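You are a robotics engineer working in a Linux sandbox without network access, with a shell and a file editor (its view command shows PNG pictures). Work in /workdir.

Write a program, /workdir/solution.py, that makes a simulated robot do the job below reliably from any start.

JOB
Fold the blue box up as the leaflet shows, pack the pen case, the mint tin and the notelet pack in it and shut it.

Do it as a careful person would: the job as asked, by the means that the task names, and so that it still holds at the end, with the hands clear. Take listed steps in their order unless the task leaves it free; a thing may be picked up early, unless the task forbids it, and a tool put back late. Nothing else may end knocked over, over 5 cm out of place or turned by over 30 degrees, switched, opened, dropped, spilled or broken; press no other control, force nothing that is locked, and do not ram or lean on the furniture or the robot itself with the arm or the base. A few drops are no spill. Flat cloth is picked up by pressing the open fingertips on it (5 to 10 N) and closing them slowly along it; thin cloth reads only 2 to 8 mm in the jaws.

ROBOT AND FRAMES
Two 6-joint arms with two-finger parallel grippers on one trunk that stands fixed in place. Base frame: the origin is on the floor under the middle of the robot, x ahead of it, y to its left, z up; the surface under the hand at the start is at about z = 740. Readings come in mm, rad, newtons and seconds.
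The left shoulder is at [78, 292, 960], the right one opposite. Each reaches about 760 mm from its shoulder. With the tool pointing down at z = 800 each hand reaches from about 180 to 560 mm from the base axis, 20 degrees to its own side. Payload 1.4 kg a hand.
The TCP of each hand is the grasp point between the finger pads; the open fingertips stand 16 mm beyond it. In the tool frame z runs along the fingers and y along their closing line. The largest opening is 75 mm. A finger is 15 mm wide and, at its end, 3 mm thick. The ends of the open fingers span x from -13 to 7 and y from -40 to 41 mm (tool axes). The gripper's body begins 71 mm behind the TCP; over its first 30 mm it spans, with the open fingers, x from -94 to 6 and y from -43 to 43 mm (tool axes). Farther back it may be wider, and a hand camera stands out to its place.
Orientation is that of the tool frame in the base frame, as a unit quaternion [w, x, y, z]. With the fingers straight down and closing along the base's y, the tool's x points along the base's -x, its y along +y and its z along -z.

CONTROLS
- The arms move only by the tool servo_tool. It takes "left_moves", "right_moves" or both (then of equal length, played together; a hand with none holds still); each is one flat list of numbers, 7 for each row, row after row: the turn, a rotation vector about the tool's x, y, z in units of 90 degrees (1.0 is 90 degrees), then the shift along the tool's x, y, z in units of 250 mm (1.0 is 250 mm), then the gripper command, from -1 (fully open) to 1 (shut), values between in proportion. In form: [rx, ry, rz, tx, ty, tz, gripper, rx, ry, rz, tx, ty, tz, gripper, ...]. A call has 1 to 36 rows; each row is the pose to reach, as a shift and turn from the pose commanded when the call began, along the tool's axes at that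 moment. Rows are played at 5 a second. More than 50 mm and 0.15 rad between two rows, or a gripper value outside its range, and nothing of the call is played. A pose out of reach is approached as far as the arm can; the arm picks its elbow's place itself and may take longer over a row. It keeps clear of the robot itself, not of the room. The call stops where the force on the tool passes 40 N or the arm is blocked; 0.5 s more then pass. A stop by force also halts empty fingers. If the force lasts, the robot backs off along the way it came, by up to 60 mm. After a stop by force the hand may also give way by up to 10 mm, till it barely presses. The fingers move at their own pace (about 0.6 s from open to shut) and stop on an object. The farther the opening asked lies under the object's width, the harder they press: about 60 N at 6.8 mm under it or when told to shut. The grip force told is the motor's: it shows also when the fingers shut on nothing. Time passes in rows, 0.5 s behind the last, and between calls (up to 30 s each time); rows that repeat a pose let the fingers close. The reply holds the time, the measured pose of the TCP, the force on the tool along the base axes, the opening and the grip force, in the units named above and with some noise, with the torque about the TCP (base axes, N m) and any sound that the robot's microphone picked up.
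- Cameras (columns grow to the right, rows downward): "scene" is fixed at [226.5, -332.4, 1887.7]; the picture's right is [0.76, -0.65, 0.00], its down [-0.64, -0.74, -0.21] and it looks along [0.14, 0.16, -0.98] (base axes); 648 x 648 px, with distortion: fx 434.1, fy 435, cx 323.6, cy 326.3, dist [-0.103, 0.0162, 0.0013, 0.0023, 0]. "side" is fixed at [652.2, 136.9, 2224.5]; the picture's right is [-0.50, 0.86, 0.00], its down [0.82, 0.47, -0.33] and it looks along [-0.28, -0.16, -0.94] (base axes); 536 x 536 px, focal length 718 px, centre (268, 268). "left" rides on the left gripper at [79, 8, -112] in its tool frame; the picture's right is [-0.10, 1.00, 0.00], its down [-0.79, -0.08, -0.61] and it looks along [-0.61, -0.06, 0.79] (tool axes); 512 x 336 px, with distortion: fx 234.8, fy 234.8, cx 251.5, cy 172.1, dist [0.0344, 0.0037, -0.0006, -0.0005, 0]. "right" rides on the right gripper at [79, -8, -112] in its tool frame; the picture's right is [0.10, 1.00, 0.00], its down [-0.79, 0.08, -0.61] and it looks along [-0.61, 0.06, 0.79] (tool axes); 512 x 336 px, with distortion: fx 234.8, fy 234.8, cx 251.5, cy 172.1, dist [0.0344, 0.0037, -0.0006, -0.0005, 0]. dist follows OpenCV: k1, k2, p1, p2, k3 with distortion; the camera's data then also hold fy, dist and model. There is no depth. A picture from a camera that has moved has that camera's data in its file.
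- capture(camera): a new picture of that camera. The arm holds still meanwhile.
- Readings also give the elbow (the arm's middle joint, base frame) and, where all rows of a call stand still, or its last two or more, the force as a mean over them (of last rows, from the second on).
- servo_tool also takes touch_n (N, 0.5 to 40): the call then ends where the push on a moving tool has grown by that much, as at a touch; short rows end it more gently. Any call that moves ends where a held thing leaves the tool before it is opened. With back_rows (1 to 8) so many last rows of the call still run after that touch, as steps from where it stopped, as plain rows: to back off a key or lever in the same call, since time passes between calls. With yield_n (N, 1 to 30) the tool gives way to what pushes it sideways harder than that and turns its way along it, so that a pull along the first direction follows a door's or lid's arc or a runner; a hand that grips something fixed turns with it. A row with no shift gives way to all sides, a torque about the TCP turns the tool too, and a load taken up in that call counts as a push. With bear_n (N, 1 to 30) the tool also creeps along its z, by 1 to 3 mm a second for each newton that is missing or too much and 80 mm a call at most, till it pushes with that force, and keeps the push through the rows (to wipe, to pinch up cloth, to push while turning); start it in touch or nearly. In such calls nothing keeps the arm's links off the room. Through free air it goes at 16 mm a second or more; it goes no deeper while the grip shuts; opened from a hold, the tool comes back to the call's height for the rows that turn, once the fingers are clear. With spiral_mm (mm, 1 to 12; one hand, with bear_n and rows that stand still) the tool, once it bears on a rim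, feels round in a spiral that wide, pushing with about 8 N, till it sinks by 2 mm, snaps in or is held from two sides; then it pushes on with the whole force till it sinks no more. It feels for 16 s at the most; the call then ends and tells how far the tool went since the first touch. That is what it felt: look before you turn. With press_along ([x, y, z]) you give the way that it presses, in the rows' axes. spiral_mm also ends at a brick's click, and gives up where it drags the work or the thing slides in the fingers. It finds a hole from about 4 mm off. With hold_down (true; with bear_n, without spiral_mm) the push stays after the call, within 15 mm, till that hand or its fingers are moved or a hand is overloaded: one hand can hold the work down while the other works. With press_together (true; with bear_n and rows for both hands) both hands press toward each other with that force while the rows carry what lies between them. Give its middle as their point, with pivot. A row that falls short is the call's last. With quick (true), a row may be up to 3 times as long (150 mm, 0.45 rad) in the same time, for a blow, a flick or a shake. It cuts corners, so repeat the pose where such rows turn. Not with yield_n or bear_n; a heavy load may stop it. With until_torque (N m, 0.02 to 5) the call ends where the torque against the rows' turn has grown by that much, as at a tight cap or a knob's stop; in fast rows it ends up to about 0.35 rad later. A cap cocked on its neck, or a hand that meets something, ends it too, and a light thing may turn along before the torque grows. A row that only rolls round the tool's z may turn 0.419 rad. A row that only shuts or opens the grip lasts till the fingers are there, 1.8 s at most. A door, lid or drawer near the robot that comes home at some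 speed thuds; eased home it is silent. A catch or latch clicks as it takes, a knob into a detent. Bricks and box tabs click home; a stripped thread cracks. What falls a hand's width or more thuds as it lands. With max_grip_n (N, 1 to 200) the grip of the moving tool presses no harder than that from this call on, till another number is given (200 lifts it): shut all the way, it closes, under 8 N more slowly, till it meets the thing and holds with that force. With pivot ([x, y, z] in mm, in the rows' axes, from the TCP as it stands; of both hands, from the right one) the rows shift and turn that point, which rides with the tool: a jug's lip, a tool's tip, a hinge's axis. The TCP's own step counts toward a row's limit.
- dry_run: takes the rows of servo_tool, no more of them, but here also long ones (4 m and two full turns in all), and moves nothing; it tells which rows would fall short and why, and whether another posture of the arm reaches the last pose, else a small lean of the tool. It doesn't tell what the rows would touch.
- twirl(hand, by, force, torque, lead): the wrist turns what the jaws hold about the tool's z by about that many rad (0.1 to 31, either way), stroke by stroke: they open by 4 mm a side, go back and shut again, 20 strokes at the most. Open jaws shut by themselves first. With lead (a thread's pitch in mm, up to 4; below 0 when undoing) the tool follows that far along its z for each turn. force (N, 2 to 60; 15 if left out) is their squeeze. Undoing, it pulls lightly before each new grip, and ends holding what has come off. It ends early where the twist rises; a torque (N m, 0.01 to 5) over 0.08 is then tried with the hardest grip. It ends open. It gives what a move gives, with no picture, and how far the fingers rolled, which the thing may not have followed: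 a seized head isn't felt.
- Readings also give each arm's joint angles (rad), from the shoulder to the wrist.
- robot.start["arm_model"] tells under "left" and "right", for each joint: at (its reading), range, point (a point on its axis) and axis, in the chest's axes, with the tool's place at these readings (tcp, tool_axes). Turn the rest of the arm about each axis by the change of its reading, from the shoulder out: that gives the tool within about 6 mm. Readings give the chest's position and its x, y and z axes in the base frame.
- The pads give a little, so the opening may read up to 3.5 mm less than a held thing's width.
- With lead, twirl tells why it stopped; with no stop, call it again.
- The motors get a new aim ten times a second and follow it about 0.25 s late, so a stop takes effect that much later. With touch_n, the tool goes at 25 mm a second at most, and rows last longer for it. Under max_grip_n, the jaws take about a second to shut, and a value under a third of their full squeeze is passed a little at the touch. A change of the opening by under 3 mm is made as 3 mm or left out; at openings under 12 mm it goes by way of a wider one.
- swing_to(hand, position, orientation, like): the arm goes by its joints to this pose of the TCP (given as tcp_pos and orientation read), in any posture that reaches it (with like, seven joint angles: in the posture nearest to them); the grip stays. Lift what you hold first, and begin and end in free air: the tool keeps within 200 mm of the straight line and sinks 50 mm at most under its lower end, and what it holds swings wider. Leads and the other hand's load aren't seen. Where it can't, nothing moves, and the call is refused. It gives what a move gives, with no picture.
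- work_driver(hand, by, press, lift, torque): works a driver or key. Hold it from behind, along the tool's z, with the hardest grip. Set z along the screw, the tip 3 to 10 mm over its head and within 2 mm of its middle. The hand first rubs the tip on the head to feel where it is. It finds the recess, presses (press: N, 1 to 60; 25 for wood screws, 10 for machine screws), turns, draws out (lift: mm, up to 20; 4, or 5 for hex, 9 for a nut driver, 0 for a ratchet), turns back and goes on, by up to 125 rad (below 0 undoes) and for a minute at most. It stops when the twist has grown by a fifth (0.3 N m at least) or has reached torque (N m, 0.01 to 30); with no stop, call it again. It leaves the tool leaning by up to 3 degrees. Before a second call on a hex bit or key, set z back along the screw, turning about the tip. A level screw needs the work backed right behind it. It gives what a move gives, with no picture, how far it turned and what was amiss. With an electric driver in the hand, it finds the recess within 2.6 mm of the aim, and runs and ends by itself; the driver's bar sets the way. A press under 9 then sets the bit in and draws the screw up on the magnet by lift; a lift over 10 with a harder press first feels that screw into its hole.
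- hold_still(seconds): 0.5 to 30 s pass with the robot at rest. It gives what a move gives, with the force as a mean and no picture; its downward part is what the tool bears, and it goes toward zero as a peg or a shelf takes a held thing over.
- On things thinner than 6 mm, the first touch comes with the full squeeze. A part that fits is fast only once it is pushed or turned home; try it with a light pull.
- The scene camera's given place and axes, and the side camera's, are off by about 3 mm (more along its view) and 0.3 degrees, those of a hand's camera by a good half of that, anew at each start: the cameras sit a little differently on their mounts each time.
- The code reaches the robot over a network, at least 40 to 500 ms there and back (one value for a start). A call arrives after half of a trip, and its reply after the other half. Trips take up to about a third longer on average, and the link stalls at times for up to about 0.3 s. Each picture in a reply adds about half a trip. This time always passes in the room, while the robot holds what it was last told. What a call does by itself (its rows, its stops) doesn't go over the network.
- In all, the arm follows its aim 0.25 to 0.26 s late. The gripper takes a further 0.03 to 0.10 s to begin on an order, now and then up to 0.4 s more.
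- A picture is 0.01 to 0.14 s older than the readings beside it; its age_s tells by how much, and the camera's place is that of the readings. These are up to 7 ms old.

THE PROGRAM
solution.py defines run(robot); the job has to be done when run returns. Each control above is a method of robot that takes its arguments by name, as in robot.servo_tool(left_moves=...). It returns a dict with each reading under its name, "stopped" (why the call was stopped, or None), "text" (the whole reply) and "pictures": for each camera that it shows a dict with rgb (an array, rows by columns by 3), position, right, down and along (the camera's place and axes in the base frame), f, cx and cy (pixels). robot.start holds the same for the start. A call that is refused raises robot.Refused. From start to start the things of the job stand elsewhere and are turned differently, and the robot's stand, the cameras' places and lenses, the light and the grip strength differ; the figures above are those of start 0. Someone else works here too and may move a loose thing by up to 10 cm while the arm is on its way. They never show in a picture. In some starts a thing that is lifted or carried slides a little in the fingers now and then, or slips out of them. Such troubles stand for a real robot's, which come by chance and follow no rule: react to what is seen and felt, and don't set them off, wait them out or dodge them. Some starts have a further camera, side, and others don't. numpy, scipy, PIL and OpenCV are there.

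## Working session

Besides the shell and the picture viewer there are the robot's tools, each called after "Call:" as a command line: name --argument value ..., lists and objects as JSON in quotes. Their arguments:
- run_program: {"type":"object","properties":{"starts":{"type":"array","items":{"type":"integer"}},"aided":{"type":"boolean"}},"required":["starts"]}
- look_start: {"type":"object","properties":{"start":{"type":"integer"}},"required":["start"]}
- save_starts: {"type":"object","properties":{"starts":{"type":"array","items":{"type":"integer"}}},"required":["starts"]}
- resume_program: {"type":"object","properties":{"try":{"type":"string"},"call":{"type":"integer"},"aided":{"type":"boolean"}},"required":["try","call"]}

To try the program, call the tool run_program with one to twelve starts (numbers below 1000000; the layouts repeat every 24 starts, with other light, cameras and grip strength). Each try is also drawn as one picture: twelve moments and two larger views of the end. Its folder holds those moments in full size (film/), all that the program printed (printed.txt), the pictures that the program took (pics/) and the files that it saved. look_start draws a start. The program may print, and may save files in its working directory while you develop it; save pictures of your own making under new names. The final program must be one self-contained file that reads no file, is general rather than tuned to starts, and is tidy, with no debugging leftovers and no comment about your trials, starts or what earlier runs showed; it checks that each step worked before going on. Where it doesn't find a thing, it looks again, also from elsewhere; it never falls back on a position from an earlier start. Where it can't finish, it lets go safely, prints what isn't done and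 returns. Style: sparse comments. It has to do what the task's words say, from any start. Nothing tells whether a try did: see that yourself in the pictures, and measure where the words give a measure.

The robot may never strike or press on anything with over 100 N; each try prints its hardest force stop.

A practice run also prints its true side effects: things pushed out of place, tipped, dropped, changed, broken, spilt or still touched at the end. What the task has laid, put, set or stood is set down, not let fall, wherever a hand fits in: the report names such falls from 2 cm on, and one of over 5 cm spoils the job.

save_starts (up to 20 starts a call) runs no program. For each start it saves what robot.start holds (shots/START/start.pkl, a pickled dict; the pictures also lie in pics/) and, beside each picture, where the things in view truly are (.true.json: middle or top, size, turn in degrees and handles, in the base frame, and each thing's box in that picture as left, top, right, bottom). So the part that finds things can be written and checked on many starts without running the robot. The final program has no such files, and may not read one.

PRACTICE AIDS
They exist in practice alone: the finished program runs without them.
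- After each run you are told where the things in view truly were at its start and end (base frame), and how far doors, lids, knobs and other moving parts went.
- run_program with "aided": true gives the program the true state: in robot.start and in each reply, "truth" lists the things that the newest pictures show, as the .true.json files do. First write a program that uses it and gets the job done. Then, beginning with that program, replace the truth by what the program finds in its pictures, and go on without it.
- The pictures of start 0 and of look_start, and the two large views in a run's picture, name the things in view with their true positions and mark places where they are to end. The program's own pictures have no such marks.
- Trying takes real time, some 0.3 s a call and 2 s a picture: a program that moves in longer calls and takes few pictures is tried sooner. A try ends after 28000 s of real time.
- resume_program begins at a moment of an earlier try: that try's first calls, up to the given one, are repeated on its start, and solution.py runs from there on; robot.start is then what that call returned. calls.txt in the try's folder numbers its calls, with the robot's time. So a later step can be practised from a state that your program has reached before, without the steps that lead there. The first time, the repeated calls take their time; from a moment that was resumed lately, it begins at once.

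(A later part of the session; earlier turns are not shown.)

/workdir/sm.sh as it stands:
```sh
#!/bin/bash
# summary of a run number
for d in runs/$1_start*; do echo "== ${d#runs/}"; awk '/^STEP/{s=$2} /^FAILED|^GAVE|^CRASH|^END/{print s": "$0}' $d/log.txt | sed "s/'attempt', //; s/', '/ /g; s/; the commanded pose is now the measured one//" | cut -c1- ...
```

Call:
run_program --starts '[10,21,7,17,23,8,12,19,40,46,33,44]' --aided true

```text
start 10: the program ran to its end; ended at 154 s after 105 calls; force stops 0; side effects: welcome lid is still touched; picture: runs/062_start10/film.png
truly, at the start (base frame, mm): blue box middle [388.0, -163.0, 741.0], turned -2.0 degrees; pen case middle [312.0, -443.0, 750.0], turned 175.0 degrees; blue box inside top [389.0, -162.0, 743.0], turned -2.0 degrees; mint tin middle [451.0, 451.0, 750.0], turned -70.0 degrees; notelet pack middle [189.0, 62.0, 749.0], turned -164.0 degrees; blue box left lid wing middle [286.0, 70.0, 741.0], turned to 0.0 degrees (shut 90.0, open 0.0); blue box lid middle [396.0, 63.0, 741.0], turned to 0.0 degrees (shut 90.0, open 0.0); blue box lid flap middle [400.0, 169.0, 741.0], turned to 0.0 degrees (shut 90.0, open 0.0); blue box left side middle [268.0, -159.0, 741.0], turned to 0.0 degrees (shut 90.0, open 0.0); blue box left front ear middle [264.0, -277.0, 741.0], turned to -0.0 degrees (shut 90.0, open 0.0); blue box left back ear middle [272.0, -44.0, 741.0], turned to 0.0 degrees (shut 90.0, open 0.0); blue box back wall middle [392.0, -48.0, 741.0], turned to -0.0 degrees (shut 90.0, open 0.0); blue box front wall middle [385.0, -279.0, 741.0], turned to -0.0 degrees (shut 90.0, open 0.0); blue box right lid wing middle [507.0, 62.0, 741.0], turned to 0.0 degrees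 (shut 90.0, open 0.0); blue box wall top middle [384.0, -306.0, 741.0], turned to -0.0 degrees (shut 90.0, open 0.0); blue box inner wall middle [383.0, -333.0, 741.0], turned to 0.0 degrees (shut 90.0, open 0.0)
truly, at the end (base frame, mm): blue box middle [389.0, -164.0, 742.0], turned -2.0 degrees; pen case middle [312.0, -443.0, 750.0], turned 175.0 degrees; blue box inside top [389.0, -162.0, 743.0], turned -2.0 degrees; mint tin middle [451.0, 451.0, 750.0], turned -70.0 degrees; notelet pack middle [189.0, 62.0, 749.0], turned -164.0 degrees; blue box left lid wing middle [286.0, 69.0, 742.0], turned to 0.2 degrees (shut 90.0, open 0.0); blue box left back ear middle [272.0, -44.0, 742.0], turned to 0.0 degrees (shut 90.0, open 0.0); blue box lid middle [396.0, 62.0, 741.0], turned to 0.0 degrees (shut 90.0, open 0.0); blue box back wall middle [393.0, -48.0, 742.0], turned to -0.0 degrees (shut 90.0, open 0.0); blue box lid flap middle [400.0, 168.0, 742.0], turned to 0.1 degrees (shut 90.0, open 0.0); blue box left front ear middle [264.0, -277.0, 742.0], turned to 0.0 degrees (shut 90.0, open 0.0); blue box left side middle [268.0, -160.0, 742.0], turned to 0.0 degrees (shut 90.0, open 0.0); blue box inner wall middle [383.0, -334.0, 742.0], turned to -0.0 degrees (shut 90.0, open 0.0); blue box wall top middle [384.0, -307.0, 742.0], turned to -0.0 degrees (shut 90.0, open 0.0); blue box front wall middle [385.0, -279.0, 742.0], turned to 0.0 degrees (shut 90.0, open 0.0); blue box right lid wing middle [507.0, 62.0, 742.0], turned to 0.0 degrees (shut 90.0, open 0.0)
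truly, parts that move: blue box left lid wing turns from 90 (shut) to 0 (open) degrees: 0 at the start, -0.1 to 0.2 on the way, 0.2 at the end; blue box lid turns from 90 (shut) to 0 (open) degrees: 0 at the start, -0.1 to 0 on the way, 0 at the end; blue box lid flap turns from 90 (shut) to 0 (open) degrees: 0 at the start, 0 to 0.1 on the way, 0.1 at the end; blue box left side turns from 90 (shut) to 0 (open) degrees: 0 at the start, 0 to 0 on the way, 0 at the end; blue box left front ear turns from 90 (shut) to 0 (open) degrees: -0 at the start, -0 to -0 on the way, 0 at the end; blue box left back ear turns from 90 (shut) to 0 (open) degrees: 0 at the start, 0 to 0 on the way, 0 at the end; blue box back wall turns from 90 (shut) to 0 (open) degrees: -0 at the start, -0 to 0.1 on the way, -0 at the end; blue box front wall turns from 90 (shut) to 0 (open) degrees: -0 at the start, -0 to -0 on the way, 0 at the end

start 21: the program ran to its end; ended at 957 s after 604 calls; force stops 1, the hardest at 40 N; side effects: none; picture: runs/062_start21/film.png
truly, at the start (base frame, mm): blue box middle [380.0, 84.0, 741.0], turned 165.0 degrees; pen case middle [489.0, -388.0, 750.0], turned 53.0 degrees; blue box inside top [380.0, 82.0, 743.0], turned 165.0 degrees; mint tin middle [587.0, 263.0, 750.0], turned 92.0 degrees; notelet pack middle [354.0, 365.0, 749.0], turned 161.0 degrees; blue box right front ear middle [296.0, 229.0, 741.0], turned to -0.0 degrees (shut 90.0, open 0.0); blue box right back ear middle [233.0, 5.0, 741.0], turned to 0.0 degrees (shut 90.0, open 0.0); blue box right lid wing middle [212.0, -108.0, 741.0], turned to 0.0 degrees (shut 90.0, open 0.0); blue box front wall middle [411.0, 195.0, 741.0], turned to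 -0.0 degrees (shut 90.0, open 0.0); blue box wall top middle [419.0, 222.0, 741.0], turned to -0.0 degrees (shut 90.0, open 0.0); blue box back wall middle [349.0, -28.0, 741.0], turned to -0.0 degrees (shut 90.0, open 0.0); blue box lid middle [320.0, -134.0, 741.0], turned to 0.0 degrees (shut 90.0, open 0.0); blue box inner wall middle [426.0, 248.0, 741.0], turned to 0.0 degrees (shut 90.0, open 0.0); blue box right side middle [264.0, 116.0, 741.0], turned to 0.0 degrees (shut 90.0, open 0.0); blue box lid flap middle [292.0, -237.0, 741.0], turned to 0.0 degrees (shut 90.0, open 0.0); blue box left lid wing middle [426.0, -167.0, 741.0], turned to 0.0 degrees (shut 90.0, open 0.0)
truly, at the end (base frame, mm): blue box inside top [400.0, 117.0, 743.0], turned 180.0 degrees; blue box wall top middle [400.0, 207.0, 790.0], turned to 84.9 degrees (shut 90.0, open 0.0); blue box front wall middle [400.0, 211.0, 766.0], turned to 89.4 degrees (shut 90.0, open 0.0); blue box inner wall middle [400.0, 204.0, 767.0], turned to 94.3 degrees (shut 90.0, open 0.0); blue box lid flap middle [400.0, 199.0, 764.0], turned to 85.7 degrees (shut 90.0, open 0.0); blue box right side middle [303.0, 119.0, 766.0], turned to 89.5 degrees (shut 90.0, open 0.0); blue box right lid wing middle [307.0, 115.0, 768.0], turned to 88.5 degrees (shut 90.0, open 0.0); blue box lid middle [400.0, 112.0, 787.0], turned to 94.1 degrees (shut 90.0, open 0.0); blue box right back ear middle [330.0, 31.0, 766.0], turned to 89.4 degrees (shut 90.0, open 0.0); blue box left lid wing middle [492.0, 114.0, 768.0], turned to 89.4 degrees (shut 90.0, open 0.0); blue box left side middle [496.0, 119.0, 766.0], turned to 89.6 degrees (shut 90.0, open 0.0); blue box back wall middle [399.0, 26.0, 766.0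], turned to 87.8 degrees (shut 90.0, open 0.0)
truly, parts that move: blue box right front ear turns from 90 (shut) to 0 (open) degrees: -0 at the start, -14.3 to 149.8 on the way, 89.6 at the end; blue box right back ear turns from 90 (shut) to 0 (open) degrees: 0 at the start, -14.6 to 150.4 on the way, 89.4 at the end; blue box right lid wing turns from 90 (shut) to 0 (open) degrees: 0 at the start, 0 to 149.2 on the way, 88.5 at the end; blue box front wall turns from 90 (shut) to 0 (open) degrees: -0 at the start, -0.5 to 90.6 on the way, 89.4 at the end; blue box wall top turns from 90 (shut) to 0 (open) degrees: -0 at the start, -0 to 97.9 on the way, 84.9 at the end; blue box back wall turns from 90 (shut) to 0 (open) degrees: -0 at the start, -1.9 to 90.5 on the way, 87.8 at the end; blue box lid turns from 90 (shut) to 0 (open) degrees: 0 at the start, -0.5 to 94.1 on the way, 94.1 at the end; blue box inner wall turns from 90 (shut) to 0 (open) degrees: 0 at the start, 0 to 109.5 on the way, 94.3 at the end

start 7: the program ran to its end; ended at 931 s after 544 calls; force stops 0; side effects: none; picture: runs/062_start7/film.png
truly, at the start (base frame, mm): blue box middle [425.0, -87.0, 741.0], turned 168.0 degrees; pen case middle [434.0, -548.0, 750.0], turned -135.0 degrees; blue box inside top [425.0, -89.0, 743.0], turned 168.0 degrees; mint tin middle [307.0, 336.0, 750.0], turned 86.0 degrees; notelet pack middle [422.0, 164.0, 749.0], turned 11.0 degrees; blue box right back ear middle [283.0, -176.0, 741.0], turned to 0.0 degrees (shut 90.0, open 0.0); blue box right side middle [307.0, -63.0, 741.0], turned to 0.0 degrees (shut 90.0, open 0.0); blue box back wall middle [401.0, -201.0, 741.0], turned to -0.0 degrees (shut 90.0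, open 0.0); blue box right lid wing middle [270.0, -289.0, 741.0], turned to 0.0 degrees (shut 90.0, open 0.0); blue box right front ear middle [331.0, 52.0, 741.0], turned to -0.0 degrees (shut 90.0, open 0.0); blue box lid middle [379.0, -309.0, 741.0], turned to 0.0 degrees (shut 90.0, open 0.0); blue box front wall middle [448.0, 26.0, 741.0], turned to -0.0 degrees (shut 90.0, open 0.0); blue box wall top middle [454.0, 53.0, 741.0], turned to -0.0 degrees (shut 90.0, open 0.0); blue box inner wall middle [460.0, 79.0, 741.0], turned to 0.0 degrees (shut 90.0, open 0.0); blue box left back ear middle [519.0, -225.0, 741.0], turned to 0.0 degrees (shut 90.0, open 0.0); blue box left side middle [543.0, -112.0, 741.0], turned to 0.0 degrees (shut 90.0, open 0.0)
truly, at the end (base frame, mm): blue box inside top [389.0, 116.0, 743.0], turned -179.0 degrees; blue box wall top middle [388.0, 207.0, 790.0], turned to 89.7 degrees (shut 90.0, open 0.0); blue box front wall middle [388.0, 210.0, 766.0], turned to 89.4 degrees (shut 90.0, open 0.0); blue box inner wall middle [388.0, 203.0, 766.0], turned to 89.5 degrees (shut 90.0, open 0.0); blue box lid flap middle [388.0, 198.0, 763.0], turned to 85.0 degrees (shut 90.0, open 0.0); blue box right side middle [293.0, 116.0, 766.0], turned to 89.6 degrees (shut 90.0, open 0.0); blue box right lid wing middle [297.0, 112.0, 767.0], turned to 88.5 degrees (shut 90.0, open 0.0); blue box lid middle [389.0, 111.0, 786.0], turned to 94.7 degrees (shut 90.0, open 0.0); blue box right back ear middle [321.0, 28.0, 766.0], turned to 89.4 degrees (shut 90.0, open 0.0); blue box left lid wing middle [482.0, 115.0, 767.0], turned to 89.5 degrees (shut 90.0, open 0.0); blue box left side middle [486.0, 120.0, 766.0], turned to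 89.6 degrees (shut 90.0, open 0.0); blue box back wall middle [391.0, 25.0, 766.0], turned to 87.5 degrees (shut 90.0, open 0.0)
truly, parts that move: blue box right back ear turns from 90 (shut) to 0 (open) degrees: 0 at the start, -15 to 149.9 on the way, 89.4 at the end; blue box right side turns from 90 (shut) to 0 (open) degrees: 0 at the start, 0 to 143 on the way, 89.6 at the end; blue box back wall turns from 90 (shut) to 0 (open) degrees: -0 at the start, -1.9 to 90.5 on the way, 87.5 at the end; blue box right lid wing turns from 90 (shut) to 0 (open) degrees: 0 at the start, 0 to 149.2 on the way, 88.5 at the end; blue box right front ear turns from 90 (shut) to 0 (open) degrees: -0 at the start, -14.7 to 149.2 on the way, 89.6 at the end; blue box lid turns from 90 (shut) to 0 (open) degrees: 0 at the start, -0.9 to 94.7 on the way, 94.7 at the end; blue box front wall turns from 90 (shut) to 0 (open) degrees: -0 at the start, -0.2 to 90.6 on the way, 89.4 at the end; blue box wall top turns from 90 (shut) to 0 (open) degrees: -0 at the start, -0.1 to 106.2 on the way, 89.7 at the end

start 17: the program ran to its end; ended at 1212 s after 672 calls; force stops 5, the hardest at 40 N; side effects: none; picture: runs/062_start17/film.png
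truly, at the start (base frame, mm): blue box middle [431.0, 209.0, 741.0], turned -162.0 degrees; pen case middle [435.0, -248.0, 750.0], turned 139.0 degrees; blue box inside top [432.0, 207.0, 743.0], turned -162.0 degrees; mint tin middle [533.0, 453.0, 750.0], turned -69.0 degrees; notelet pack middle [428.0, 473.0, 749.0], turned 175.0 degrees; blue box right back ear middle [353.0, 62.0, 741.0], turned to 0.0 degrees (shut 90.0, open 0.0); blue box right lid wing middle [398.0, -44.0, 741.0], turned to 0.0 degrees (shut 90.0, open 0.0); blue box right front ear middle [280.0, 283.0, 741.0], turned to -0.0 degrees (shut 90.0, open 0.0); blue box inner wall middle [378.0, 371.0, 741.0], turned to 0.0 degrees (shut 90.0, open 0.0); blue box wall top middle [386.0, 345.0, 741.0], turned to -0.0 degrees (shut 90.0, open 0.0); blue box front wall middle [395.0, 319.0, 741.0], turned to -0.0 degrees (shut 90.0, open 0.0); blue box right side middle [316.0, 171.0, 741.0], turned to 0.0 degrees (shut 90.0, open 0.0); blue box back wall middle [467.0, 99.0, 741.0], turned to -0.0 degrees (shut 90.0, open 0.0); blue box lid middle [502.0, -6.0, 741.0], turned to 0.0 degrees (shut 90.0, open 0.0); blue box left front ear middle [509.0, 358.0, 741.0], turned to -0.0 degrees (shut 90.0, open 0.0); blue box lid flap middle [535.0, -106.0, 741.0], turned to 0.0 degrees (shut 90.0, open 0.0)
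truly, at the end (base frame, mm): blue box inside top [393.0, 117.0, 743.0], turned -179.0 degrees; blue box wall top middle [392.0, 208.0, 790.0], turned to 86.8 degrees (shut 90.0, open 0.0); blue box front wall middle [392.0, 211.0, 766.0], turned to 89.4 degrees (shut 90.0, open 0.0); blue box inner wall middle [392.0, 204.0, 766.0], turned to 92.3 degrees (shut 90.0, open 0.0); blue box lid flap middle [392.0, 199.0, 763.0], turned to 85.0 degrees (shut 90.0, open 0.0); blue box right side middle [296.0, 118.0, 766.0], turned to 89.6 degrees (shut 90.0, open 0.0); blue box right lid wing middle [300.0, 113.0, 767.0], turned to 88.6 degrees (shut 90.0, open 0.0); blue box lid middle [393.0, 112.0, 786.0], turned to 94.7 degrees (shut 90.0, open 0.0); blue box right back ear middle [324.0, 30.0, 766.0], turned to 89.4 degrees (shut 90.0, open 0.0); blue box left lid wing middle [485.0, 116.0, 767.0], turned to 89.3 degrees (shut 90.0, open 0.0); blue box left side middle [489.0, 120.0, 766.0], turned to 89.6 degrees (shut 90.0, open 0.0); blue box back wall middle [394.0, 26.0, 766.0], turned to 87.5 degrees (shut 90.0, open 0.0)
truly, parts that move: blue box right back ear turns from 90 (shut) to 0 (open) degrees: 0 at the start, -17 to 149.4 on the way, 89.4 at the end; blue box right lid wing turns from 90 (shut) to 0 (open) degrees: 0 at the start, 0 to 149.2 on the way, 88.6 at the end; blue box right front ear turns from 90 (shut) to 0 (open) degrees: -0 at the start, -16.7 to 149.6 on the way, 89.6 at the end; blue box inner wall turns from 90 (shut) to 0 (open) degrees: 0 at the start, 0 to 110.1 on the way, 92.3 at the end; blue box wall top turns from 90 (shut) to 0 (open) degrees: -0 at the start, -0 to 101.2 on the way, 86.8 at the end; blue box front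 wall turns from 90 (shut) to 0 (open) degrees: -0 at the start, -1 to 90.5 on the way, 89.4 at the end; blue box right side turns from 90 (shut) to 0 (open) degrees: 0 at the start, 0 to 143.5 on the way, 89.6 at the end; blue box back wall turns from 90 (shut) to 0 (open) degrees: -0 at the start, -2 to 90.5 on the way, 87.5 at the end

start 23: the program ran to its end; ended at 960 s after 607 calls; force stops 2, the hardest at 40 N; side effects: none; picture: runs/062_start23/film.png
truly, at the start (base frame, mm): blue box middle [441.0, -51.0, 741.0], turned 168.0 degrees; pen case middle [441.0, -552.0, 750.0], turned -26.0 degrees; blue box inside top [441.0, -53.0, 743.0], turned 168.0 degrees; mint tin middle [522.0, 250.0, 750.0], turned 53.0 degrees; notelet pack middle [296.0, 157.0, 749.0], turned -139.0 degrees; blue box right back ear middle [300.0, -139.0, 741.0], turned to 0.0 degrees (shut 90.0, open 0.0); blue box right front ear middle [347.0, 88.0, 741.0], turned to -0.0 degrees (shut 90.0, open 0.0); blue box right side middle [323.0, -27.0, 741.0], turned to 0.0 degrees (shut 90.0, open 0.0); blue box right lid wing middle [286.0, -253.0, 741.0], turned to 0.0 degrees (shut 90.0, open 0.0); blue box back wall middle [418.0, -165.0, 741.0], turned to -0.0 degrees (shut 90.0, open 0.0); blue box lid middle [395.0, -273.0, 741.0], turned to 0.0 degrees (shut 90.0, open 0.0); blue box front wall middle [465.0, 62.0, 741.0], turned to -0.0 degrees (shut 90.0, open 0.0); blue box wall top middle [470.0, 89.0, 741.0], turned to -0.0 degrees (shut 90.0, open 0.0); blue box inner wall middle [476.0, 115.0, 741.0], turned to 0.0 degrees (shut 90.0, open 0.0); blue box left back ear middle [536.0, -188.0, 741.0], turned to 0.0 degrees (shut 90.0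, open 0.0); blue box lid flap middle [374.0, -377.0, 741.0], turned to 0.0 degrees (shut 90.0, open 0.0)
truly, at the end (base frame, mm): blue box middle [398.0, 118.0, 741.0], turned -178.0 degrees; blue box inside top [398.0, 116.0, 743.0], turned -178.0 degrees; blue box wall top middle [395.0, 206.0, 790.0], turned to 88.0 degrees (shut 90.0, open 0.0); blue box front wall middle [395.0, 209.0, 766.0], turned to 89.4 degrees (shut 90.0, open 0.0); blue box inner wall middle [396.0, 202.0, 766.0], turned to 91.1 degrees (shut 90.0, open 0.0); blue box lid flap middle [396.0, 198.0, 763.0], turned to 85.0 degrees (shut 90.0, open 0.0); blue box right side middle [302.0, 115.0, 766.0], turned to 89.6 degrees (shut 90.0, open 0.0); blue box right lid wing middle [306.0, 110.0, 767.0], turned to 88.7 degrees (shut 90.0, open 0.0); blue box lid middle [398.0, 110.0, 786.0], turned to 94.7 degrees (shut 90.0, open 0.0); blue box right back ear middle [331.0, 27.0, 766.0], turned to 89.4 degrees (shut 90.0, open 0.0); blue box left lid wing middle [490.0, 116.0, 767.0], turned to 89.2 degrees (shut 90.0, open 0.0); blue box left side middle [495.0, 120.0, 766.0], turned to 89.7 degrees (shut 90.0, open 0.0); blue box back wall middle [401.0, 25.0, 766.0], turned to 87.5 degrees (shut 90.0, open 0.0)
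truly, parts that move: blue box right back ear turns from 90 (shut) to 0 (open) degrees: 0 at the start, -16.3 to 150.5 on the way, 89.4 at the end; blue box right front ear turns from 90 (shut) to 0 (open) degrees: -0 at the start, -15.9 to 149.5 on the way, 89.6 at the end; blue box right side turns from 90 (shut) to 0 (open) degrees: 0 at the start, 0 to 143.3 on the way, 89.6 at the end; blue box right lid wing turns from 90 (shut) to 0 (open) degrees: 0 at the start, 0 to 149.6 on the way, 88.7 at the end; blue box back wall turns from 90 (shut) to 0 (open) degrees: -0 at the start, -2.8 to 90.5 on the way, 87.5 at the end; blue box lid turns from 90 (shut) to 0 (open) degrees: 0 at the start, -0.4 to 94.7 on the way, 94.7 at the end; blue box front wall turns from 90 (shut) to 0 (open) degrees: -0 at the start, -0.1 to 90.5 on the way, 89.4 at the end; blue box wall top turns from 90 (shut) to 0 (open) degrees: -0 at the start, -0 to 98 on the way, 88 at the end

start 8: the program ran to its end; ended at 700 s after 463 calls; force stops 0; side effects: welcome front is still touched; welcome inner is still touched; picture: runs/062_start8/film.png
truly, at the start (base frame, mm): blue box middle [351.0, -58.0, 741.0], turned 169.0 degrees; pen case middle [472.0, -530.0, 750.0], turned 20.0 degrees; blue box inside top [350.0, -60.0, 743.0], turned 169.0 degrees; mint tin middle [452.0, 183.0, 750.0], turned 99.0 degrees; notelet pack middle [306.0, 255.0, 749.0], turned -45.0 degrees; blue box back wall middle [329.0, -172.0, 741.0], turned to -0.0 degrees (shut 90.0, open 0.0); blue box right back ear middle [211.0, -148.0, 741.0], turned to 0.0 degrees (shut 90.0, open 0.0); blue box right front ear middle [255.0, 80.0, 741.0], turned to -0.0 degrees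 (shut 90.0, open 0.0); blue box right side middle [232.0, -35.0, 741.0], turned to 0.0 degrees (shut 90.0, open 0.0); blue box lid middle [308.0, -280.0, 741.0], turned to 0.0 degrees (shut 90.0, open 0.0); blue box left back ear middle [447.0, -194.0, 741.0], turned to 0.0 degrees (shut 90.0, open 0.0); blue box front wall middle [373.0, 56.0, 741.0], turned to -0.0 degrees (shut 90.0, open 0.0); blue box right lid wing middle [199.0, -262.0, 741.0], turned to 0.0 degrees (shut 90.0, open 0.0); blue box wall top middle [378.0, 82.0, 741.0], turned to -0.0 degrees (shut 90.0, open 0.0); blue box inner wall middle [383.0, 109.0, 741.0], turned to 0.0 degrees (shut 90.0, open 0.0); blue box left side middle [469.0, -81.0, 741.0], turned to 0.0 degrees (shut 90.0, open 0.0)
truly, at the end (base frame, mm): blue box middle [391.0, 99.0, 741.0], turned 163.0 degrees; pen case middle [472.0, -530.0, 750.0], turned 20.0 degrees; blue box inside top [390.0, 98.0, 743.0], turned 163.0 degrees; mint tin middle [504.0, 297.0, 750.0], turned -92.0 degrees; notelet pack middle [330.0, 311.0, 749.0], turned -40.0 degrees; blue box wall top middle [417.0, 184.0, 790.0], turned to 86.9 degrees (shut 90.0, open 0.0); blue box inner wall middle [416.0, 181.0, 766.0], turned to 93.7 degrees (shut 90.0, open 0.0); blue box front wall middle [418.0, 187.0, 766.0], turned to 89.6 degrees (shut 90.0, open 0.0); blue box left front ear middle [482.0, 164.0, 766.0], turned to 89.6 degrees (shut 90.0, open 0.0); blue box right side middle [298.0, 128.0, 766.0], turned to 89.1 degrees (shut 90.0, open 0.0); blue box left side middle [483.0, 71.0, 766.0], turned to 89.1 degrees (shut 90.0, open 0.0); blue box right back ear middle [298.0, 35.0, 766.0], turned to 88.5 degrees (shut 90.0, open 0.0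); blue box lid flap middle [310.0, -160.0, 900.0], turned to 1.2 degrees (shut 90.0, open 0.0); blue box left back ear middle [431.0, -6.0, 766.0], turned to 88.4 degrees (shut 90.0, open 0.0); blue box back wall middle [358.0, -6.0, 756.0], turned to 37.9 degrees (shut 90.0, open 0.0); blue box lid middle [333.0, -86.0, 829.0], turned to 4.2 degrees (shut 90.0, open 0.0)
truly, parts that move: blue box back wall turns from 90 (shut) to 0 (open) degrees: -0 at the start, -1.9 to 38.6 on the way, 37.9 at the end; blue box right back ear turns from 90 (shut) to 0 (open) degrees: 0 at the start, -15.2 to 149.4 on the way, 88.5 at the end; blue box right front ear turns from 90 (shut) to 0 (open) degrees: -0 at the start, -14.8 to 149.5 on the way, 89.6 at the end; blue box right side turns from 90 (shut) to 0 (open) degrees: 0 at the start, 0 to 143.1 on the way, 89.1 at the end; blue box lid turns from 90 (shut) to 0 (open) degrees: 0 at the start, -0.6 to 17.4 on the way, 4.2 at the end; blue box left back ear turns from 90 (shut) to 0 (open) degrees: 0 at the start, -24.8 to 149.3 on the way, 88.4 at the end; blue box front wall turns from 90 (shut) to 0 (open) degrees: -0 at the start, -0.2 to 90.5 on the way, 89.6 at the end; blue box right lid wing turns from 90 (shut) to 0 (open) degrees: 0 at the start, 0 to 0.3 on the way, 0.2 at the end

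start 12: the program ran to its end; ended at 1168 s after 632 calls; force stops 0; side effects: none; picture: runs/062_start12/film.png
truly, at the start (base frame, mm): blue box middle [480.0, 158.0, 741.0], turned 151.0 degrees; pen case middle [509.0, -360.0, 750.0], turned -5.0 degrees; blue box inside top [479.0, 156.0, 743.0], turned 151.0 degrees; mint tin middle [693.0, 402.0, 750.0], turned 58.0 degrees; notelet pack middle [437.0, 451.0, 749.0], turned -62.0 degrees; blue box right lid wing middle [272.0, 11.0, 741.0], turned to 0.0 degrees (shut 90.0, open 0.0); blue box lid middle [370.0, -40.0, 741.0], turned to -0.0 degrees (shut 90.0, open 0.0); blue box lid flap middle [319.0, -133.0, 741.0], turned to 0.0 degrees (shut 90.0, open 0.0); blue box right back ear middle [319.0, 115.0, 741.0], turned to 0.0 degrees (shut 90.0, open 0.0); blue box back wall middle [424.0, 57.0, 741.0], turned to -0.0 degrees (shut 90.0, open 0.0); blue box right side middle [375.0, 216.0, 741.0], turned to 0.0 degrees (shut 90.0, open 0.0); blue box left lid wing middle [466.0, -97.0, 741.0], turned to 0.0 degrees (shut 90.0, open 0.0); blue box right front ear middle [432.0, 319.0, 741.0], turned to -0.0 degrees (shut 90.0, open 0.0); blue box left back ear middle [530.0, -1.0, 741.0], turned to 0.0 degrees (shut 90.0, open 0.0); blue box front wall middle [536.0, 259.0, 741.0], turned to -0.0 degrees (shut 90.0, open 0.0); blue box wall top middle [550.0, 283.0, 741.0], turned to -0.0 degrees (shut 90.0, open 0.0)
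truly, at the end (base frame, mm): blue box inside top [404.0, 116.0, 743.0], turned -179.0 degrees; blue box wall top middle [401.0, 207.0, 790.0], turned to 85.5 degrees (shut 90.0, open 0.0); blue box front wall middle [401.0, 210.0, 766.0], turned to 89.4 degrees (shut 90.0, open 0.0); blue box inner wall middle [402.0, 203.0, 766.0], turned to 93.6 degrees (shut 90.0, open 0.0); blue box lid flap middle [402.0, 198.0, 763.0], turned to 85.1 degrees (shut 90.0, open 0.0); blue box right side middle [307.0, 116.0, 766.0], turned to 89.6 degrees (shut 90.0, open 0.0); blue box right lid wing middle [311.0, 111.0, 767.0], turned to 88.4 degrees (shut 90.0, open 0.0); blue box lid middle [404.0, 111.0, 786.0], turned to 94.6 degrees (shut 90.0, open 0.0); blue box right back ear middle [336.0, 28.0, 766.0], turned to 89.4 degrees (shut 90.0, open 0.0); blue box left lid wing middle [496.0, 116.0, 767.0], turned to 89.3 degrees (shut 90.0, open 0.0); blue box left side middle [500.0, 120.0, 766.0], turned to 89.6 degrees (shut 90.0, open 0.0); blue box back wall middle [406.0, 25.0, 766.0], turned to 87.5 degrees (shut 90.0, open 0.0)
truly, parts that move: blue box right lid wing turns from 90 (shut) to 0 (open) degrees: 0 at the start, 0 to 148.9 on the way, 88.4 at the end; blue box lid turns from 90 (shut) to 0 (open) degrees: -0 at the start, -0.6 to 94.7 on the way, 94.6 at the end; blue box lid flap turns from 90 (shut) to 0 (open) degrees: 0 at the start, -12.6 to 133.7 on the way, 85.1 at the end; blue box right back ear turns from 90 (shut) to 0 (open) degrees: 0 at the start, -14.4 to 150.1 on the way, 89.4 at the end; blue box back wall turns from 90 (shut) to 0 (open) degrees: -0 at the start, -2 to 90.5 on the way, 87.5 at the end; blue box right side turns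 from 90 (shut) to 0 (open) degrees: 0 at the start, 0 to 142.8 on the way, 89.6 at the end; blue box left lid wing turns from 90 (shut) to 0 (open) degrees: 0 at the start, 0 to 150.2 on the way, 89.3 at the end; blue box right front ear turns from 90 (shut) to 0 (open) degrees: -0 at the start, -14.1 to 149.4 on the way, 89.6 at the end

start 19: the program ran to its end; ended at 1039 s after 613 calls; force stops 3, the hardest at 40 N; side effects: none; picture: runs/062_start19/film.png
truly, at the start (base frame, mm): blue box middle [343.0, -84.0, 741.0], turned 173.0 degrees; pen case middle [283.0, -526.0, 750.0], turned 29.0 degrees; blue box inside top [343.0, -86.0, 743.0], turned 173.0 degrees; mint tin middle [402.0, 199.0, 750.0], turned 169.0 degrees; notelet pack middle [232.0, 238.0, 749.0], turned 29.0 degrees; blue box left lid wing middle [423.0, -326.0, 741.0], turned to 0.0 degrees (shut 90.0, open 0.0); blue box lid middle [314.0, -309.0, 741.0], turned to 0.0 degrees (shut 90.0, open 0.0); blue box back wall middle [328.0, -199.0, 741.0], turned to -0.0 degrees (shut 90.0, open 0.0); blue box left back ear middle [447.0, -214.0, 741.0], turned to 0.0 degrees (shut 90.0, open 0.0); blue box right front ear middle [239.0, 48.0, 741.0], turned to -0.0 degrees (shut 90.0, open 0.0); blue box wall top middle [362.0, 58.0, 741.0], turned to -0.0 degrees (shut 90.0, open 0.0); blue box front wall middle [358.0, 31.0, 741.0], turned to -0.0 degrees (shut 90.0, open 0.0); blue box inner wall middle [365.0, 84.0, 741.0], turned to 0.0 degrees (shut 90.0, open 0.0); blue box lid flap middle [300.0, -414.0, 741.0], turned to 0.0 degrees (shut 90.0, open 0.0); blue box right lid wing middle [203.0, -297.0, 741.0], turned to 0.0 degrees (shut 90.0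, open 0.0); blue box left side middle [463.0, -100.0, 741.0], turned to 0.0 degrees (shut 90.0, open 0.0)
truly, at the end (base frame, mm): blue box inside top [391.0, 122.0, 743.0], turned -179.0 degrees; blue box wall top middle [390.0, 212.0, 790.0], turned to 84.8 degrees (shut 90.0, open 0.0); blue box front wall middle [390.0, 216.0, 766.0], turned to 89.4 degrees (shut 90.0, open 0.0); blue box inner wall middle [390.0, 209.0, 767.0], turned to 94.3 degrees (shut 90.0, open 0.0); blue box lid flap middle [390.0, 204.0, 763.0], turned to 85.1 degrees (shut 90.0, open 0.0); blue box right side middle [294.0, 123.0, 766.0], turned to 89.6 degrees (shut 90.0, open 0.0); blue box right lid wing middle [298.0, 118.0, 767.0], turned to 87.9 degrees (shut 90.0, open 0.0); blue box lid middle [391.0, 117.0, 786.0], turned to 94.6 degrees (shut 90.0, open 0.0); blue box right back ear middle [322.0, 35.0, 766.0], turned to 89.4 degrees (shut 90.0, open 0.0); blue box left lid wing middle [483.0, 120.0, 767.0], turned to 89.6 degrees (shut 90.0, open 0.0); blue box left side middle [488.0, 125.0, 766.0], turned to 89.6 degrees (shut 90.0, open 0.0); blue box back wall middle [392.0, 31.0, 766.0], turned to 87.5 degrees (shut 90.0, open 0.0)
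truly, parts that move: blue box left lid wing turns from 90 (shut) to 0 (open) degrees: 0 at the start, 0 to 150.7 on the way, 89.6 at the end; blue box lid turns from 90 (shut) to 0 (open) degrees: 0 at the start, -0.9 to 94.6 on the way, 94.6 at the end; blue box back wall turns from 90 (shut) to 0 (open) degrees: -0 at the start, -1.9 to 90.5 on the way, 87.5 at the end; blue box left back ear turns from 90 (shut) to 0 (open) degrees: 0 at the start, -23.5 to 149.3 on the way, 89.4 at the end; blue box right front ear turns from 90 (shut) to 0 (open) degrees: -0 at the start, -14.6 to 150.2 on the way, 89.6 at the end; blue box wall top turns from 90 (shut) to 0 (open) degrees: -0 at the start, -0.1 to 98.3 on the way, 84.8 at the end; blue box front wall turns from 90 (shut) to 0 (open) degrees: -0 at the start, -0.1 to 90.6 on the way, 89.4 at the end; blue box inner wall turns from 90 (shut) to 0 (open) degrees: 0 at the start, -0.1 to 109.1 on the way, 94.3 at the end

start 40: the program ran to its end; ended at 1119 s after 589 calls; force stops 2, the hardest at 40 N; side effects: none; picture: runs/062_start40/film.png
truly, at the start (base frame, mm): blue box middle [447.0, -133.0, 741.0], turned 32.0 degrees; pen case middle [448.0, -433.0, 750.0], turned 77.0 degrees; blue box inside top [446.0, -131.0, 743.0], turned 32.0 degrees; mint tin middle [518.0, 213.0, 750.0], turned 27.0 degrees; notelet pack middle [564.0, 364.0, 749.0], turned 61.0 degrees; blue box left side middle [344.0, -196.0, 741.0], turned to 0.0 degrees (shut 90.0, open 0.0); blue box left front ear middle [406.0, -296.0, 741.0], turned to -0.0 degrees (shut 90.0, open 0.0); blue box front wall middle [508.0, -231.0, 741.0], turned to -0.0 degrees (shut 90.0, open 0.0); blue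 box wall top middle [522.0, -254.0, 741.0], turned to -0.0 degrees (shut 90.0, open 0.0); blue box left back ear middle [284.0, -98.0, 741.0], turned to 0.0 degrees (shut 90.0, open 0.0); blue box inner wall middle [537.0, -277.0, 741.0], turned to 0.0 degrees (shut 90.0, open 0.0); blue box back wall middle [386.0, -34.0, 741.0], turned to -0.0 degrees (shut 90.0, open 0.0); blue box right side middle [549.0, -69.0, 741.0], turned to 0.0 degrees (shut 90.0, open 0.0); blue box right front ear middle [611.0, -169.0, 741.0], turned to -0.0 degrees (shut 90.0, open 0.0); blue box left lid wing middle [231.0, 4.0, 741.0], turned to 0.0 degrees (shut 90.0, open 0.0); blue box right back ear middle [488.0, 29.0, 741.0], turned to 0.0 degrees (shut 90.0, open 0.0)
truly, at the end (base frame, mm): blue box inside top [390.0, -119.0, 743.0], turned -1.0 degrees; blue box wall top middle [389.0, -209.0, 790.0], turned to 87.2 degrees (shut 90.0, open 0.0); blue box front wall middle [389.0, -212.0, 766.0], turned to 89.4 degrees (shut 90.0, open 0.0); blue box inner wall middle [389.0, -205.0, 766.0], turned to 91.9 degrees (shut 90.0, open 0.0); blue box lid flap middle [389.0, -200.0, 763.0], turned to 85.0 degrees (shut 90.0, open 0.0); blue box left side middle [293.0, -119.0, 766.0], turned to 89.6 degrees (shut 90.0, open 0.0); blue box left lid wing middle [297.0, -115.0, 767.0], turned to 89.1 degrees (shut 90.0, open 0.0); blue box lid middle [390.0, -113.0, 786.0], turned to 94.7 degrees (shut 90.0, open 0.0); blue box right lid wing middle [482.0, -117.0, 767.0], turned to 89.5 degrees (shut 90.0, open 0.0); blue box right side middle [486.0, -121.0, 766.0], turned to 89.6 degrees (shut 90.0, open 0.0); blue box back wall middle [390.0, -28.0, 766.0], turned to 87.5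 degrees (shut 90.0, open 0.0)
truly, parts that move: blue box left side turns from 90 (shut) to 0 (open) degrees: 0 at the start, 0 to 143 on the way, 89.6 at the end; blue box left front ear turns from 90 (shut) to 0 (open) degrees: -0 at the start, -14.6 to 149.3 on the way, 89.6 at the end; blue box front wall turns from 90 (shut) to 0 (open) degrees: -0 at the start, -0.1 to 90.6 on the way, 89.4 at the end; blue box wall top turns from 90 (shut) to 0 (open) degrees: -0 at the start, -0 to 101.5 on the way, 87.2 at the end; blue box left back ear turns from 90 (shut) to 0 (open) degrees: 0 at the start, -14.9 to 149.4 on the way, 90 at the end; blue box inner wall turns from 90 (shut) to 0 (open) degrees: 0 at the start, 0 to 109.6 on the way, 91.9 at the end; blue box back wall turns from 90 (shut) to 0 (open) degrees: -0 at the start, -1.9 to 90.5 on the way, 87.5 at the end; blue box right side turns from 90 (shut) to 0 (open) degrees: 0 at the start, 0 to 146.6 on the way, 89.6 at the end

start 46: the program ran to its end; ended at 979 s after 600 calls; force stops 2, the hardest at 40 N; side effects: none; picture: runs/062_start46/film.png
truly, at the start (base frame, mm): blue box middle [409.0, 120.0, 741.0], turned 174.0 degrees; pen case middle [337.0, -337.0, 750.0], turned 70.0 degrees; blue box inside top [409.0, 119.0, 743.0], turned 174.0 degrees; mint tin middle [261.0, 372.0, 750.0], turned -102.0 degrees; notelet pack middle [405.0, 409.0, 749.0], turned -178.0 degrees; blue box right back ear middle [278.0, 17.0, 741.0], turned to 0.0 degrees (shut 90.0, open 0.0); blue box right lid wing middle [277.0, -98.0, 741.0], turned to 0.0 degrees (shut 90.0, open 0.0); blue box back wall middle [398.0, 5.0, 741.0], turned to -0.0 degrees (shut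 90.0, open 0.0); blue box lid middle [388.0, -105.0, 741.0], turned to 0.0 degrees (shut 90.0, open 0.0); blue box right side middle [289.0, 132.0, 741.0], turned to 0.0 degrees (shut 90.0, open 0.0); blue box right front ear middle [301.0, 249.0, 741.0], turned to -0.0 degrees (shut 90.0, open 0.0); blue box lid flap middle [377.0, -211.0, 741.0], turned to 0.0 degrees (shut 90.0, open 0.0); blue box wall top middle [423.0, 263.0, 741.0], turned to -0.0 degrees (shut 90.0, open 0.0); blue box front wall middle [420.0, 235.0, 741.0], turned to -0.0 degrees (shut 90.0, open 0.0); blue box inner wall middle [426.0, 289.0, 741.0], turned to 0.0 degrees (shut 90.0, open 0.0); blue box left lid wing middle [497.0, -119.0, 741.0], turned to 0.0 degrees (shut 90.0, open 0.0)
truly, at the end (base frame, mm): blue box inside top [391.0, 119.0, 743.0], turned -179.0 degrees; blue box wall top middle [389.0, 209.0, 790.0], turned to 86.1 degrees (shut 90.0, open 0.0); blue box front wall middle [389.0, 212.0, 766.0], turned to 89.4 degrees (shut 90.0, open 0.0); blue box inner wall middle [389.0, 205.0, 766.0], turned to 93.0 degrees (shut 90.0, open 0.0); blue box lid flap middle [389.0, 201.0, 763.0], turned to 85.1 degrees (shut 90.0, open 0.0); blue box right side middle [294.0, 119.0, 766.0], turned to 89.6 degrees (shut 90.0, open 0.0); blue box right lid wing middle [298.0, 114.0, 767.0], turned to 88.9 degrees (shut 90.0, open 0.0); blue box lid middle [391.0, 113.0, 786.0], turned to 94.6 degrees (shut 90.0, open 0.0); blue box right back ear middle [322.0, 31.0, 766.0], turned to 89.4 degrees (shut 90.0, open 0.0); blue box left lid wing middle [483.0, 117.0, 767.0], turned to 89.6 degrees (shut 90.0, open 0.0); blue box left side middle [487.0, 122.0, 766.0], turned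 to 89.6 degrees (shut 90.0, open 0.0); blue box back wall middle [392.0, 28.0, 766.0], turned to 87.5 degrees (shut 90.0, open 0.0)
truly, parts that move: blue box right back ear turns from 90 (shut) to 0 (open) degrees: 0 at the start, -16.7 to 149.3 on the way, 89.4 at the end; blue box right lid wing turns from 90 (shut) to 0 (open) degrees: 0 at the start, 0 to 149.8 on the way, 88.9 at the end; blue box back wall turns from 90 (shut) to 0 (open) degrees: -0 at the start, -2 to 90.5 on the way, 87.5 at the end; blue box lid turns from 90 (shut) to 0 (open) degrees: 0 at the start, -0.4 to 94.6 on the way, 94.6 at the end; blue box right side turns from 90 (shut) to 0 (open) degrees: 0 at the start, 0 to 143.4 on the way, 89.6 at the end; blue box right front ear turns from 90 (shut) to 0 (open) degrees: -0 at the start, -16.3 to 149.5 on the way, 89.6 at the end; blue box lid flap turns from 90 (shut) to 0 (open) degrees: 0 at the start, -11.3 to 133.2 on the way, 85.1 at the end; blue box wall top turns from 90 (shut) to 0 (open) degrees: -0 at the start, -0.1 to 98.2 on the way, 86.1 at the end

start 33: the program ran to its end; ended at 1026 s after 578 calls; force stops 0; side effects: none; picture: runs/062_start33/film.png
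truly, at the start (base frame, mm): blue box middle [490.0, -140.0, 741.0], turned -8.0 degrees; pen case middle [364.0, -404.0, 750.0], turned -27.0 degrees; blue box inside top [491.0, -139.0, 743.0], turned -8.0 degrees; mint tin middle [471.0, 363.0, 750.0], turned 0.0 degrees; notelet pack middle [483.0, 280.0, 749.0], turned 98.0 degrees; blue box left side middle [371.0, -124.0, 741.0], turned to 0.0 degrees (shut 90.0, open 0.0); blue box left front ear middle [355.0, -241.0, 741.0], turned to -0.0 degrees (shut 90.0, open 0.0); blue box left back ear middle [387.0, -10.0, 741.0], turned to 0.0 degrees (shut 90.0, open 0.0); blue box front wall middle [475.0, -255.0, 741.0], turned to -0.0 degrees (shut 90.0, open 0.0); blue box wall top middle [471.0, -282.0, 741.0], turned to -0.0 degrees (shut 90.0, open 0.0); blue box back wall middle [506.0, -26.0, 741.0], turned to -0.0 degrees (shut 90.0, open 0.0); blue box inner wall middle [467.0, -309.0, 741.0], turned to 0.0 degrees (shut 90.0, open 0.0); blue box left lid wing middle [412.0, 102.0, 741.0], turned to 0.0 degrees (shut 90.0, open 0.0); blue box right side middle [610.0, -157.0, 741.0], turned to 0.0 degrees (shut 90.0, open 0.0); blue box lid middle [521.0, 84.0, 741.0], turned to 0.0 degrees (shut 90.0, open 0.0); blue box right front ear middle [594.0, -273.0, 741.0], turned to -0.0 degrees (shut 90.0, open 0.0)
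truly, at the end (base frame, mm): blue box middle [393.0, -116.0, 741.0], turned -1.0 degrees; blue box inside top [393.0, -114.0, 743.0], turned -1.0 degrees; blue box wall top middle [391.0, -204.0, 790.0], turned to 86.3 degrees (shut 90.0, open 0.0); blue box front wall middle [391.0, -207.0, 766.0], turned to 89.4 degrees (shut 90.0, open 0.0); blue box inner wall middle [391.0, -200.0, 766.0], turned to 92.8 degrees (shut 90.0, open 0.0); blue box lid flap middle [392.0, -196.0, 763.0], turned to 85.0 degrees (shut 90.0, open 0.0); blue box left side middle [296.0, -114.0, 766.0], turned to 89.6 degrees (shut 90.0, open 0.0); blue box left lid wing middle [301.0, -109.0, 767.0], turned to 88.6 degrees (shut 90.0, open 0.0); blue box lid middle [393.0, -108.0, 786.0], turned to 94.7 degrees (shut 90.0, open 0.0); blue box right lid wing middle [485.0, -113.0, 767.0], turned to 89.5 degrees (shut 90.0, open 0.0); blue box right side middle [490.0, -117.0, 766.0], turned to 89.6 degrees (shut 90.0, open 0.0); blue box back wall middle [395.0, -23.0, 766.0], turned to 87.5 degrees (shut 90.0, open 0.0)
truly, parts that move: blue box left side turns from 90 (shut) to 0 (open) degrees: 0 at the start, 0 to 142.8 on the way, 89.6 at the end; blue box left front ear turns from 90 (shut) to 0 (open) degrees: -0 at the start, -14.2 to 149.6 on the way, 89.6 at the end; blue box left back ear turns from 90 (shut) to 0 (open) degrees: 0 at the start, -14.5 to 149.9 on the way, 89.5 at the end; blue box front wall turns from 90 (shut) to 0 (open) degrees: -0 at the start, -0.5 to 90.6 on the way, 89.4 at the end; blue box wall top turns from 90 (shut) to 0 (open) degrees: -0 at the start, -0 to 98.1 on the way, 86.3 at the end; blue box back wall turns from 90 (shut) to 0 (open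) degrees: -0 at the start, -1.9 to 90.5 on the way, 87.5 at the end; blue box inner wall turns from 90 (shut) to 0 (open) degrees: 0 at the start, 0 to 109.2 on the way, 92.8 at the end; blue box left lid wing turns from 90 (shut) to 0 (open) degrees: 0 at the start, 0 to 149.2 on the way, 88.6 at the end

start 44: the program ran to its end; ended at 1033 s after 562 calls; force stops 1, the hardest at 40 N; side effects: none; picture: runs/062_start44/film.png
truly, at the start (base frame, mm): blue box middle [264.0, 14.0, 741.0], turned 179.0 degrees; pen case middle [342.0, -526.0, 750.0], turned -137.0 degrees; blue box inside top [263.0, 12.0, 743.0], turned 179.0 degrees; mint tin middle [400.0, 295.0, 750.0], turned 35.0 degrees; notelet pack middle [258.0, 317.0, 749.0], turned -81.0 degrees; blue box left front ear middle [387.0, 129.0, 741.0], turned to -0.0 degrees (shut 90.0, open 0.0); blue box inner wall middle [268.0, 184.0, 741.0], turned to 0.0 degrees (shut 90.0, open 0.0); blue box wall top middle [267.0, 157.0, 741.0], turned to -0.0 degrees (shut 90.0, open 0.0); blue box front wall middle [266.0, 130.0, 741.0], turned to -0.0 degrees (shut 90.0, open 0.0); blue box back wall middle [261.0, -102.0, 741.0], turned to -0.0 degrees (shut 90.0, open 0.0); blue box left side middle [384.0, 11.0, 741.0], turned to 0.0 degrees (shut 90.0, open 0.0); blue box left back ear middle [381.0, -104.0, 741.0], turned to 0.0 degrees (shut 90.0, open 0.0); blue box right front ear middle [146.0, 134.0, 741.0], turned to -0.0 degrees (shut 90.0, open 0.0); blue box lid middle [258.0, -212.0, 741.0], turned to 0.0 degrees (shut 90.0, open 0.0); blue box right side middle [143.0, 17.0, 741.0], turned to 0.0 degrees (shut 90.0, open 0.0); blue box right lid wing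 middle [147.0, -213.0, 741.0], turned to 0.0 degrees (shut 90.0, open 0.0)
truly, at the end (base frame, mm): blue box inside top [393.0, 118.0, 743.0], turned 180.0 degrees; blue box wall top middle [393.0, 208.0, 790.0], turned to 85.4 degrees (shut 90.0, open 0.0); blue box front wall middle [393.0, 211.0, 766.0], turned to 89.4 degrees (shut 90.0, open 0.0); blue box inner wall middle [393.0, 204.0, 766.0], turned to 93.7 degrees (shut 90.0, open 0.0); blue box lid flap middle [393.0, 200.0, 763.0], turned to 85.7 degrees (shut 90.0, open 0.0); blue box right side middle [296.0, 120.0, 766.0], turned to 89.5 degrees (shut 90.0, open 0.0); blue box right lid wing middle [300.0, 116.0, 767.0], turned to 89.3 degrees (shut 90.0, open 0.0); blue box lid middle [392.0, 113.0, 786.0], turned to 94.1 degrees (shut 90.0, open 0.0); blue box right back ear middle [322.0, 31.0, 766.0], turned to 89.4 degrees (shut 90.0, open 0.0); blue box left lid wing middle [485.0, 115.0, 767.0], turned to 89.0 degrees (shut 90.0, open 0.0); blue box left side middle [489.0, 119.0, 766.0], turned to 89.5 degrees (shut 90.0, open 0.0); blue box back wall middle [392.0, 27.0, 766.0], turned to 88.0 degrees (shut 90.0, open 0.0); box leaflet middle [659.0, -244.0, 873.0], turned -75.0 degrees
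truly, parts that move: blue box left front ear turns from 90 (shut) to 0 (open) degrees: -0 at the start, -24.6 to 148.7 on the way, 89.6 at the end; blue box inner wall turns from 90 (shut) to 0 (open) degrees: 0 at the start, -0.1 to 109.1 on the way, 93.7 at the end; blue box wall top turns from 90 (shut) to 0 (open) degrees: -0 at the start, -0.1 to 98.2 on the way, 85.4 at the end; blue box front wall turns from 90 (shut) to 0 (open) degrees: -0 at the start, -0.1 to 90.6 on the way, 89.4 at the end; blue box back wall turns from 90 (shut) to 0 (open) degrees: -0 at the start, -3.2 to 90.5 on the way, 88 at the end; blue box left side turns from 90 (shut) to 0 (open) degrees: 0 at the start, 0 to 144.9 on the way, 89.5 at the end; blue box left back ear turns from 90 (shut) to 0 (open) degrees: 0 at the start, -24.6 to 148.4 on the way, 89.5 at the end; blue box right front ear turns from 90 (shut) to 0 (open) degrees: -0 at the start, -13.9 to 150.2 on the way, 89.6 at the end
```

```bash
cd /workdir && ./sm.sh 062 190 | sed 's/ (the readings are from after the stop)//; s/the force on the tool passed its limit at//'
```

```text
== 062_start10
4: FAILED 47 the fingers do not get round the notelet pack ['make_room pick']
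4: FAILED 66 the fingers do not get round the notelet pack ['make_room pick']
4: FAILED 85 the fingers do not get round the notelet pack ['make_room pick']
4: GAVE UP 4 103 the fingers do not get round the notelet pack ['make_room pick']
== 062_start12
5: FAILED 82 no hand reaches it ['fold_side lift_side choose']
10: FAILED 305 the fingers do not hold it ['fold_ear crease pinch check_grip']
10: FAILED 332 the fingers do not hold it ['fold_ear crease pinch check_grip']
23: END ok 626 t 1140 real 2401
 true 632 None front=89 top=86 inner=94 back=88 lid=95 flap=85 s+=90 w+=88 s-=90 w-=89
== 062_start17
2: FAILED 44 the fingers do not get round the pen case ['make_room pick']
23: END ok 666 t 1183 real 2464
 true 672 [392.8 119. 180.6] front=89 top=87 inner=92 back=88 lid=95 flap=85 s+=90 w+=89 s-=90 w-=89
== 062_start19
23: END ok 607 t 1012 real 2337
 true 613 [391.2 123.8 180.6] front=89 top=85 inner=94 back=88 lid=95 flap=85 s+=90 w+=88 s-=90 w-=90
== 062_start21
21: FAILED 533 the fingers do not hold it ['pack pick pinch check_grip']
23: END ok 598 t 931 real 2135
 true 604 None front=89 top=85 inner=94 back=88 lid=94 flap=86 s+=90 w+=88 s-=90 w-=89
== 062_start23
23: END ok 601 t 933 real 2150
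 true 607 [398.2 117.6 181.7] front=89 top=88 inner=91 back=88 lid=95 flap=85 s+=90 w+=89 s-=90 w-=89
== 062_start33
23: END ok 572 t 998 real 2231
 true 578 [392.8 115.6 181.1] front=89 top=86 inner=93 back=88 lid=95 flap=85 s+=90 w+=89 s-=90 w-=90
== 062_start40
23: END ok 583 t 1090 real 2300
 true 589 None front=89 top=87 inner=92 back=88 lid=95 flap=85 s+=90 w+=89 s-=90 w-=90
== 062_start44
13: FAILED 322 it does not roll over ['roll_front']
23: END ok 556 t 1005 real 2324
 true 562 [392.6 119.4 179.7] front=89 top=85 inner=94 back=88 lid=94 flap=86 s+=90 w+=89 s-=90 w-=89
== 062_start46
23: END ok 594 t 953 real 2270
 true 600 None front=89 top=86 inner=93 back=88 lid=95 flap=85 s+=90 w+=89 s-=90 w-=90
== 062_start7
23: END ok 538 t 904 real 2160
 true 544 None front=89 top=90 inner=90 back=88 lid=95 flap=85 s+=90 w+=88 s-=90 w-=90
== 062_start8
4: FAILED 59 the fingers do not get round the notelet pack ['make_room pick']
16: FAILED 401 no hand reaches it ['fold_wing crease choose']
16: FAILED 421 no hand reaches it ['fold_wing crease choose']
16: FAILED 441 no hand reaches it ['fold_wing crease choose']
16: GAVE UP 16 461 no hand reaches it ['fold_wing crease choose']
```

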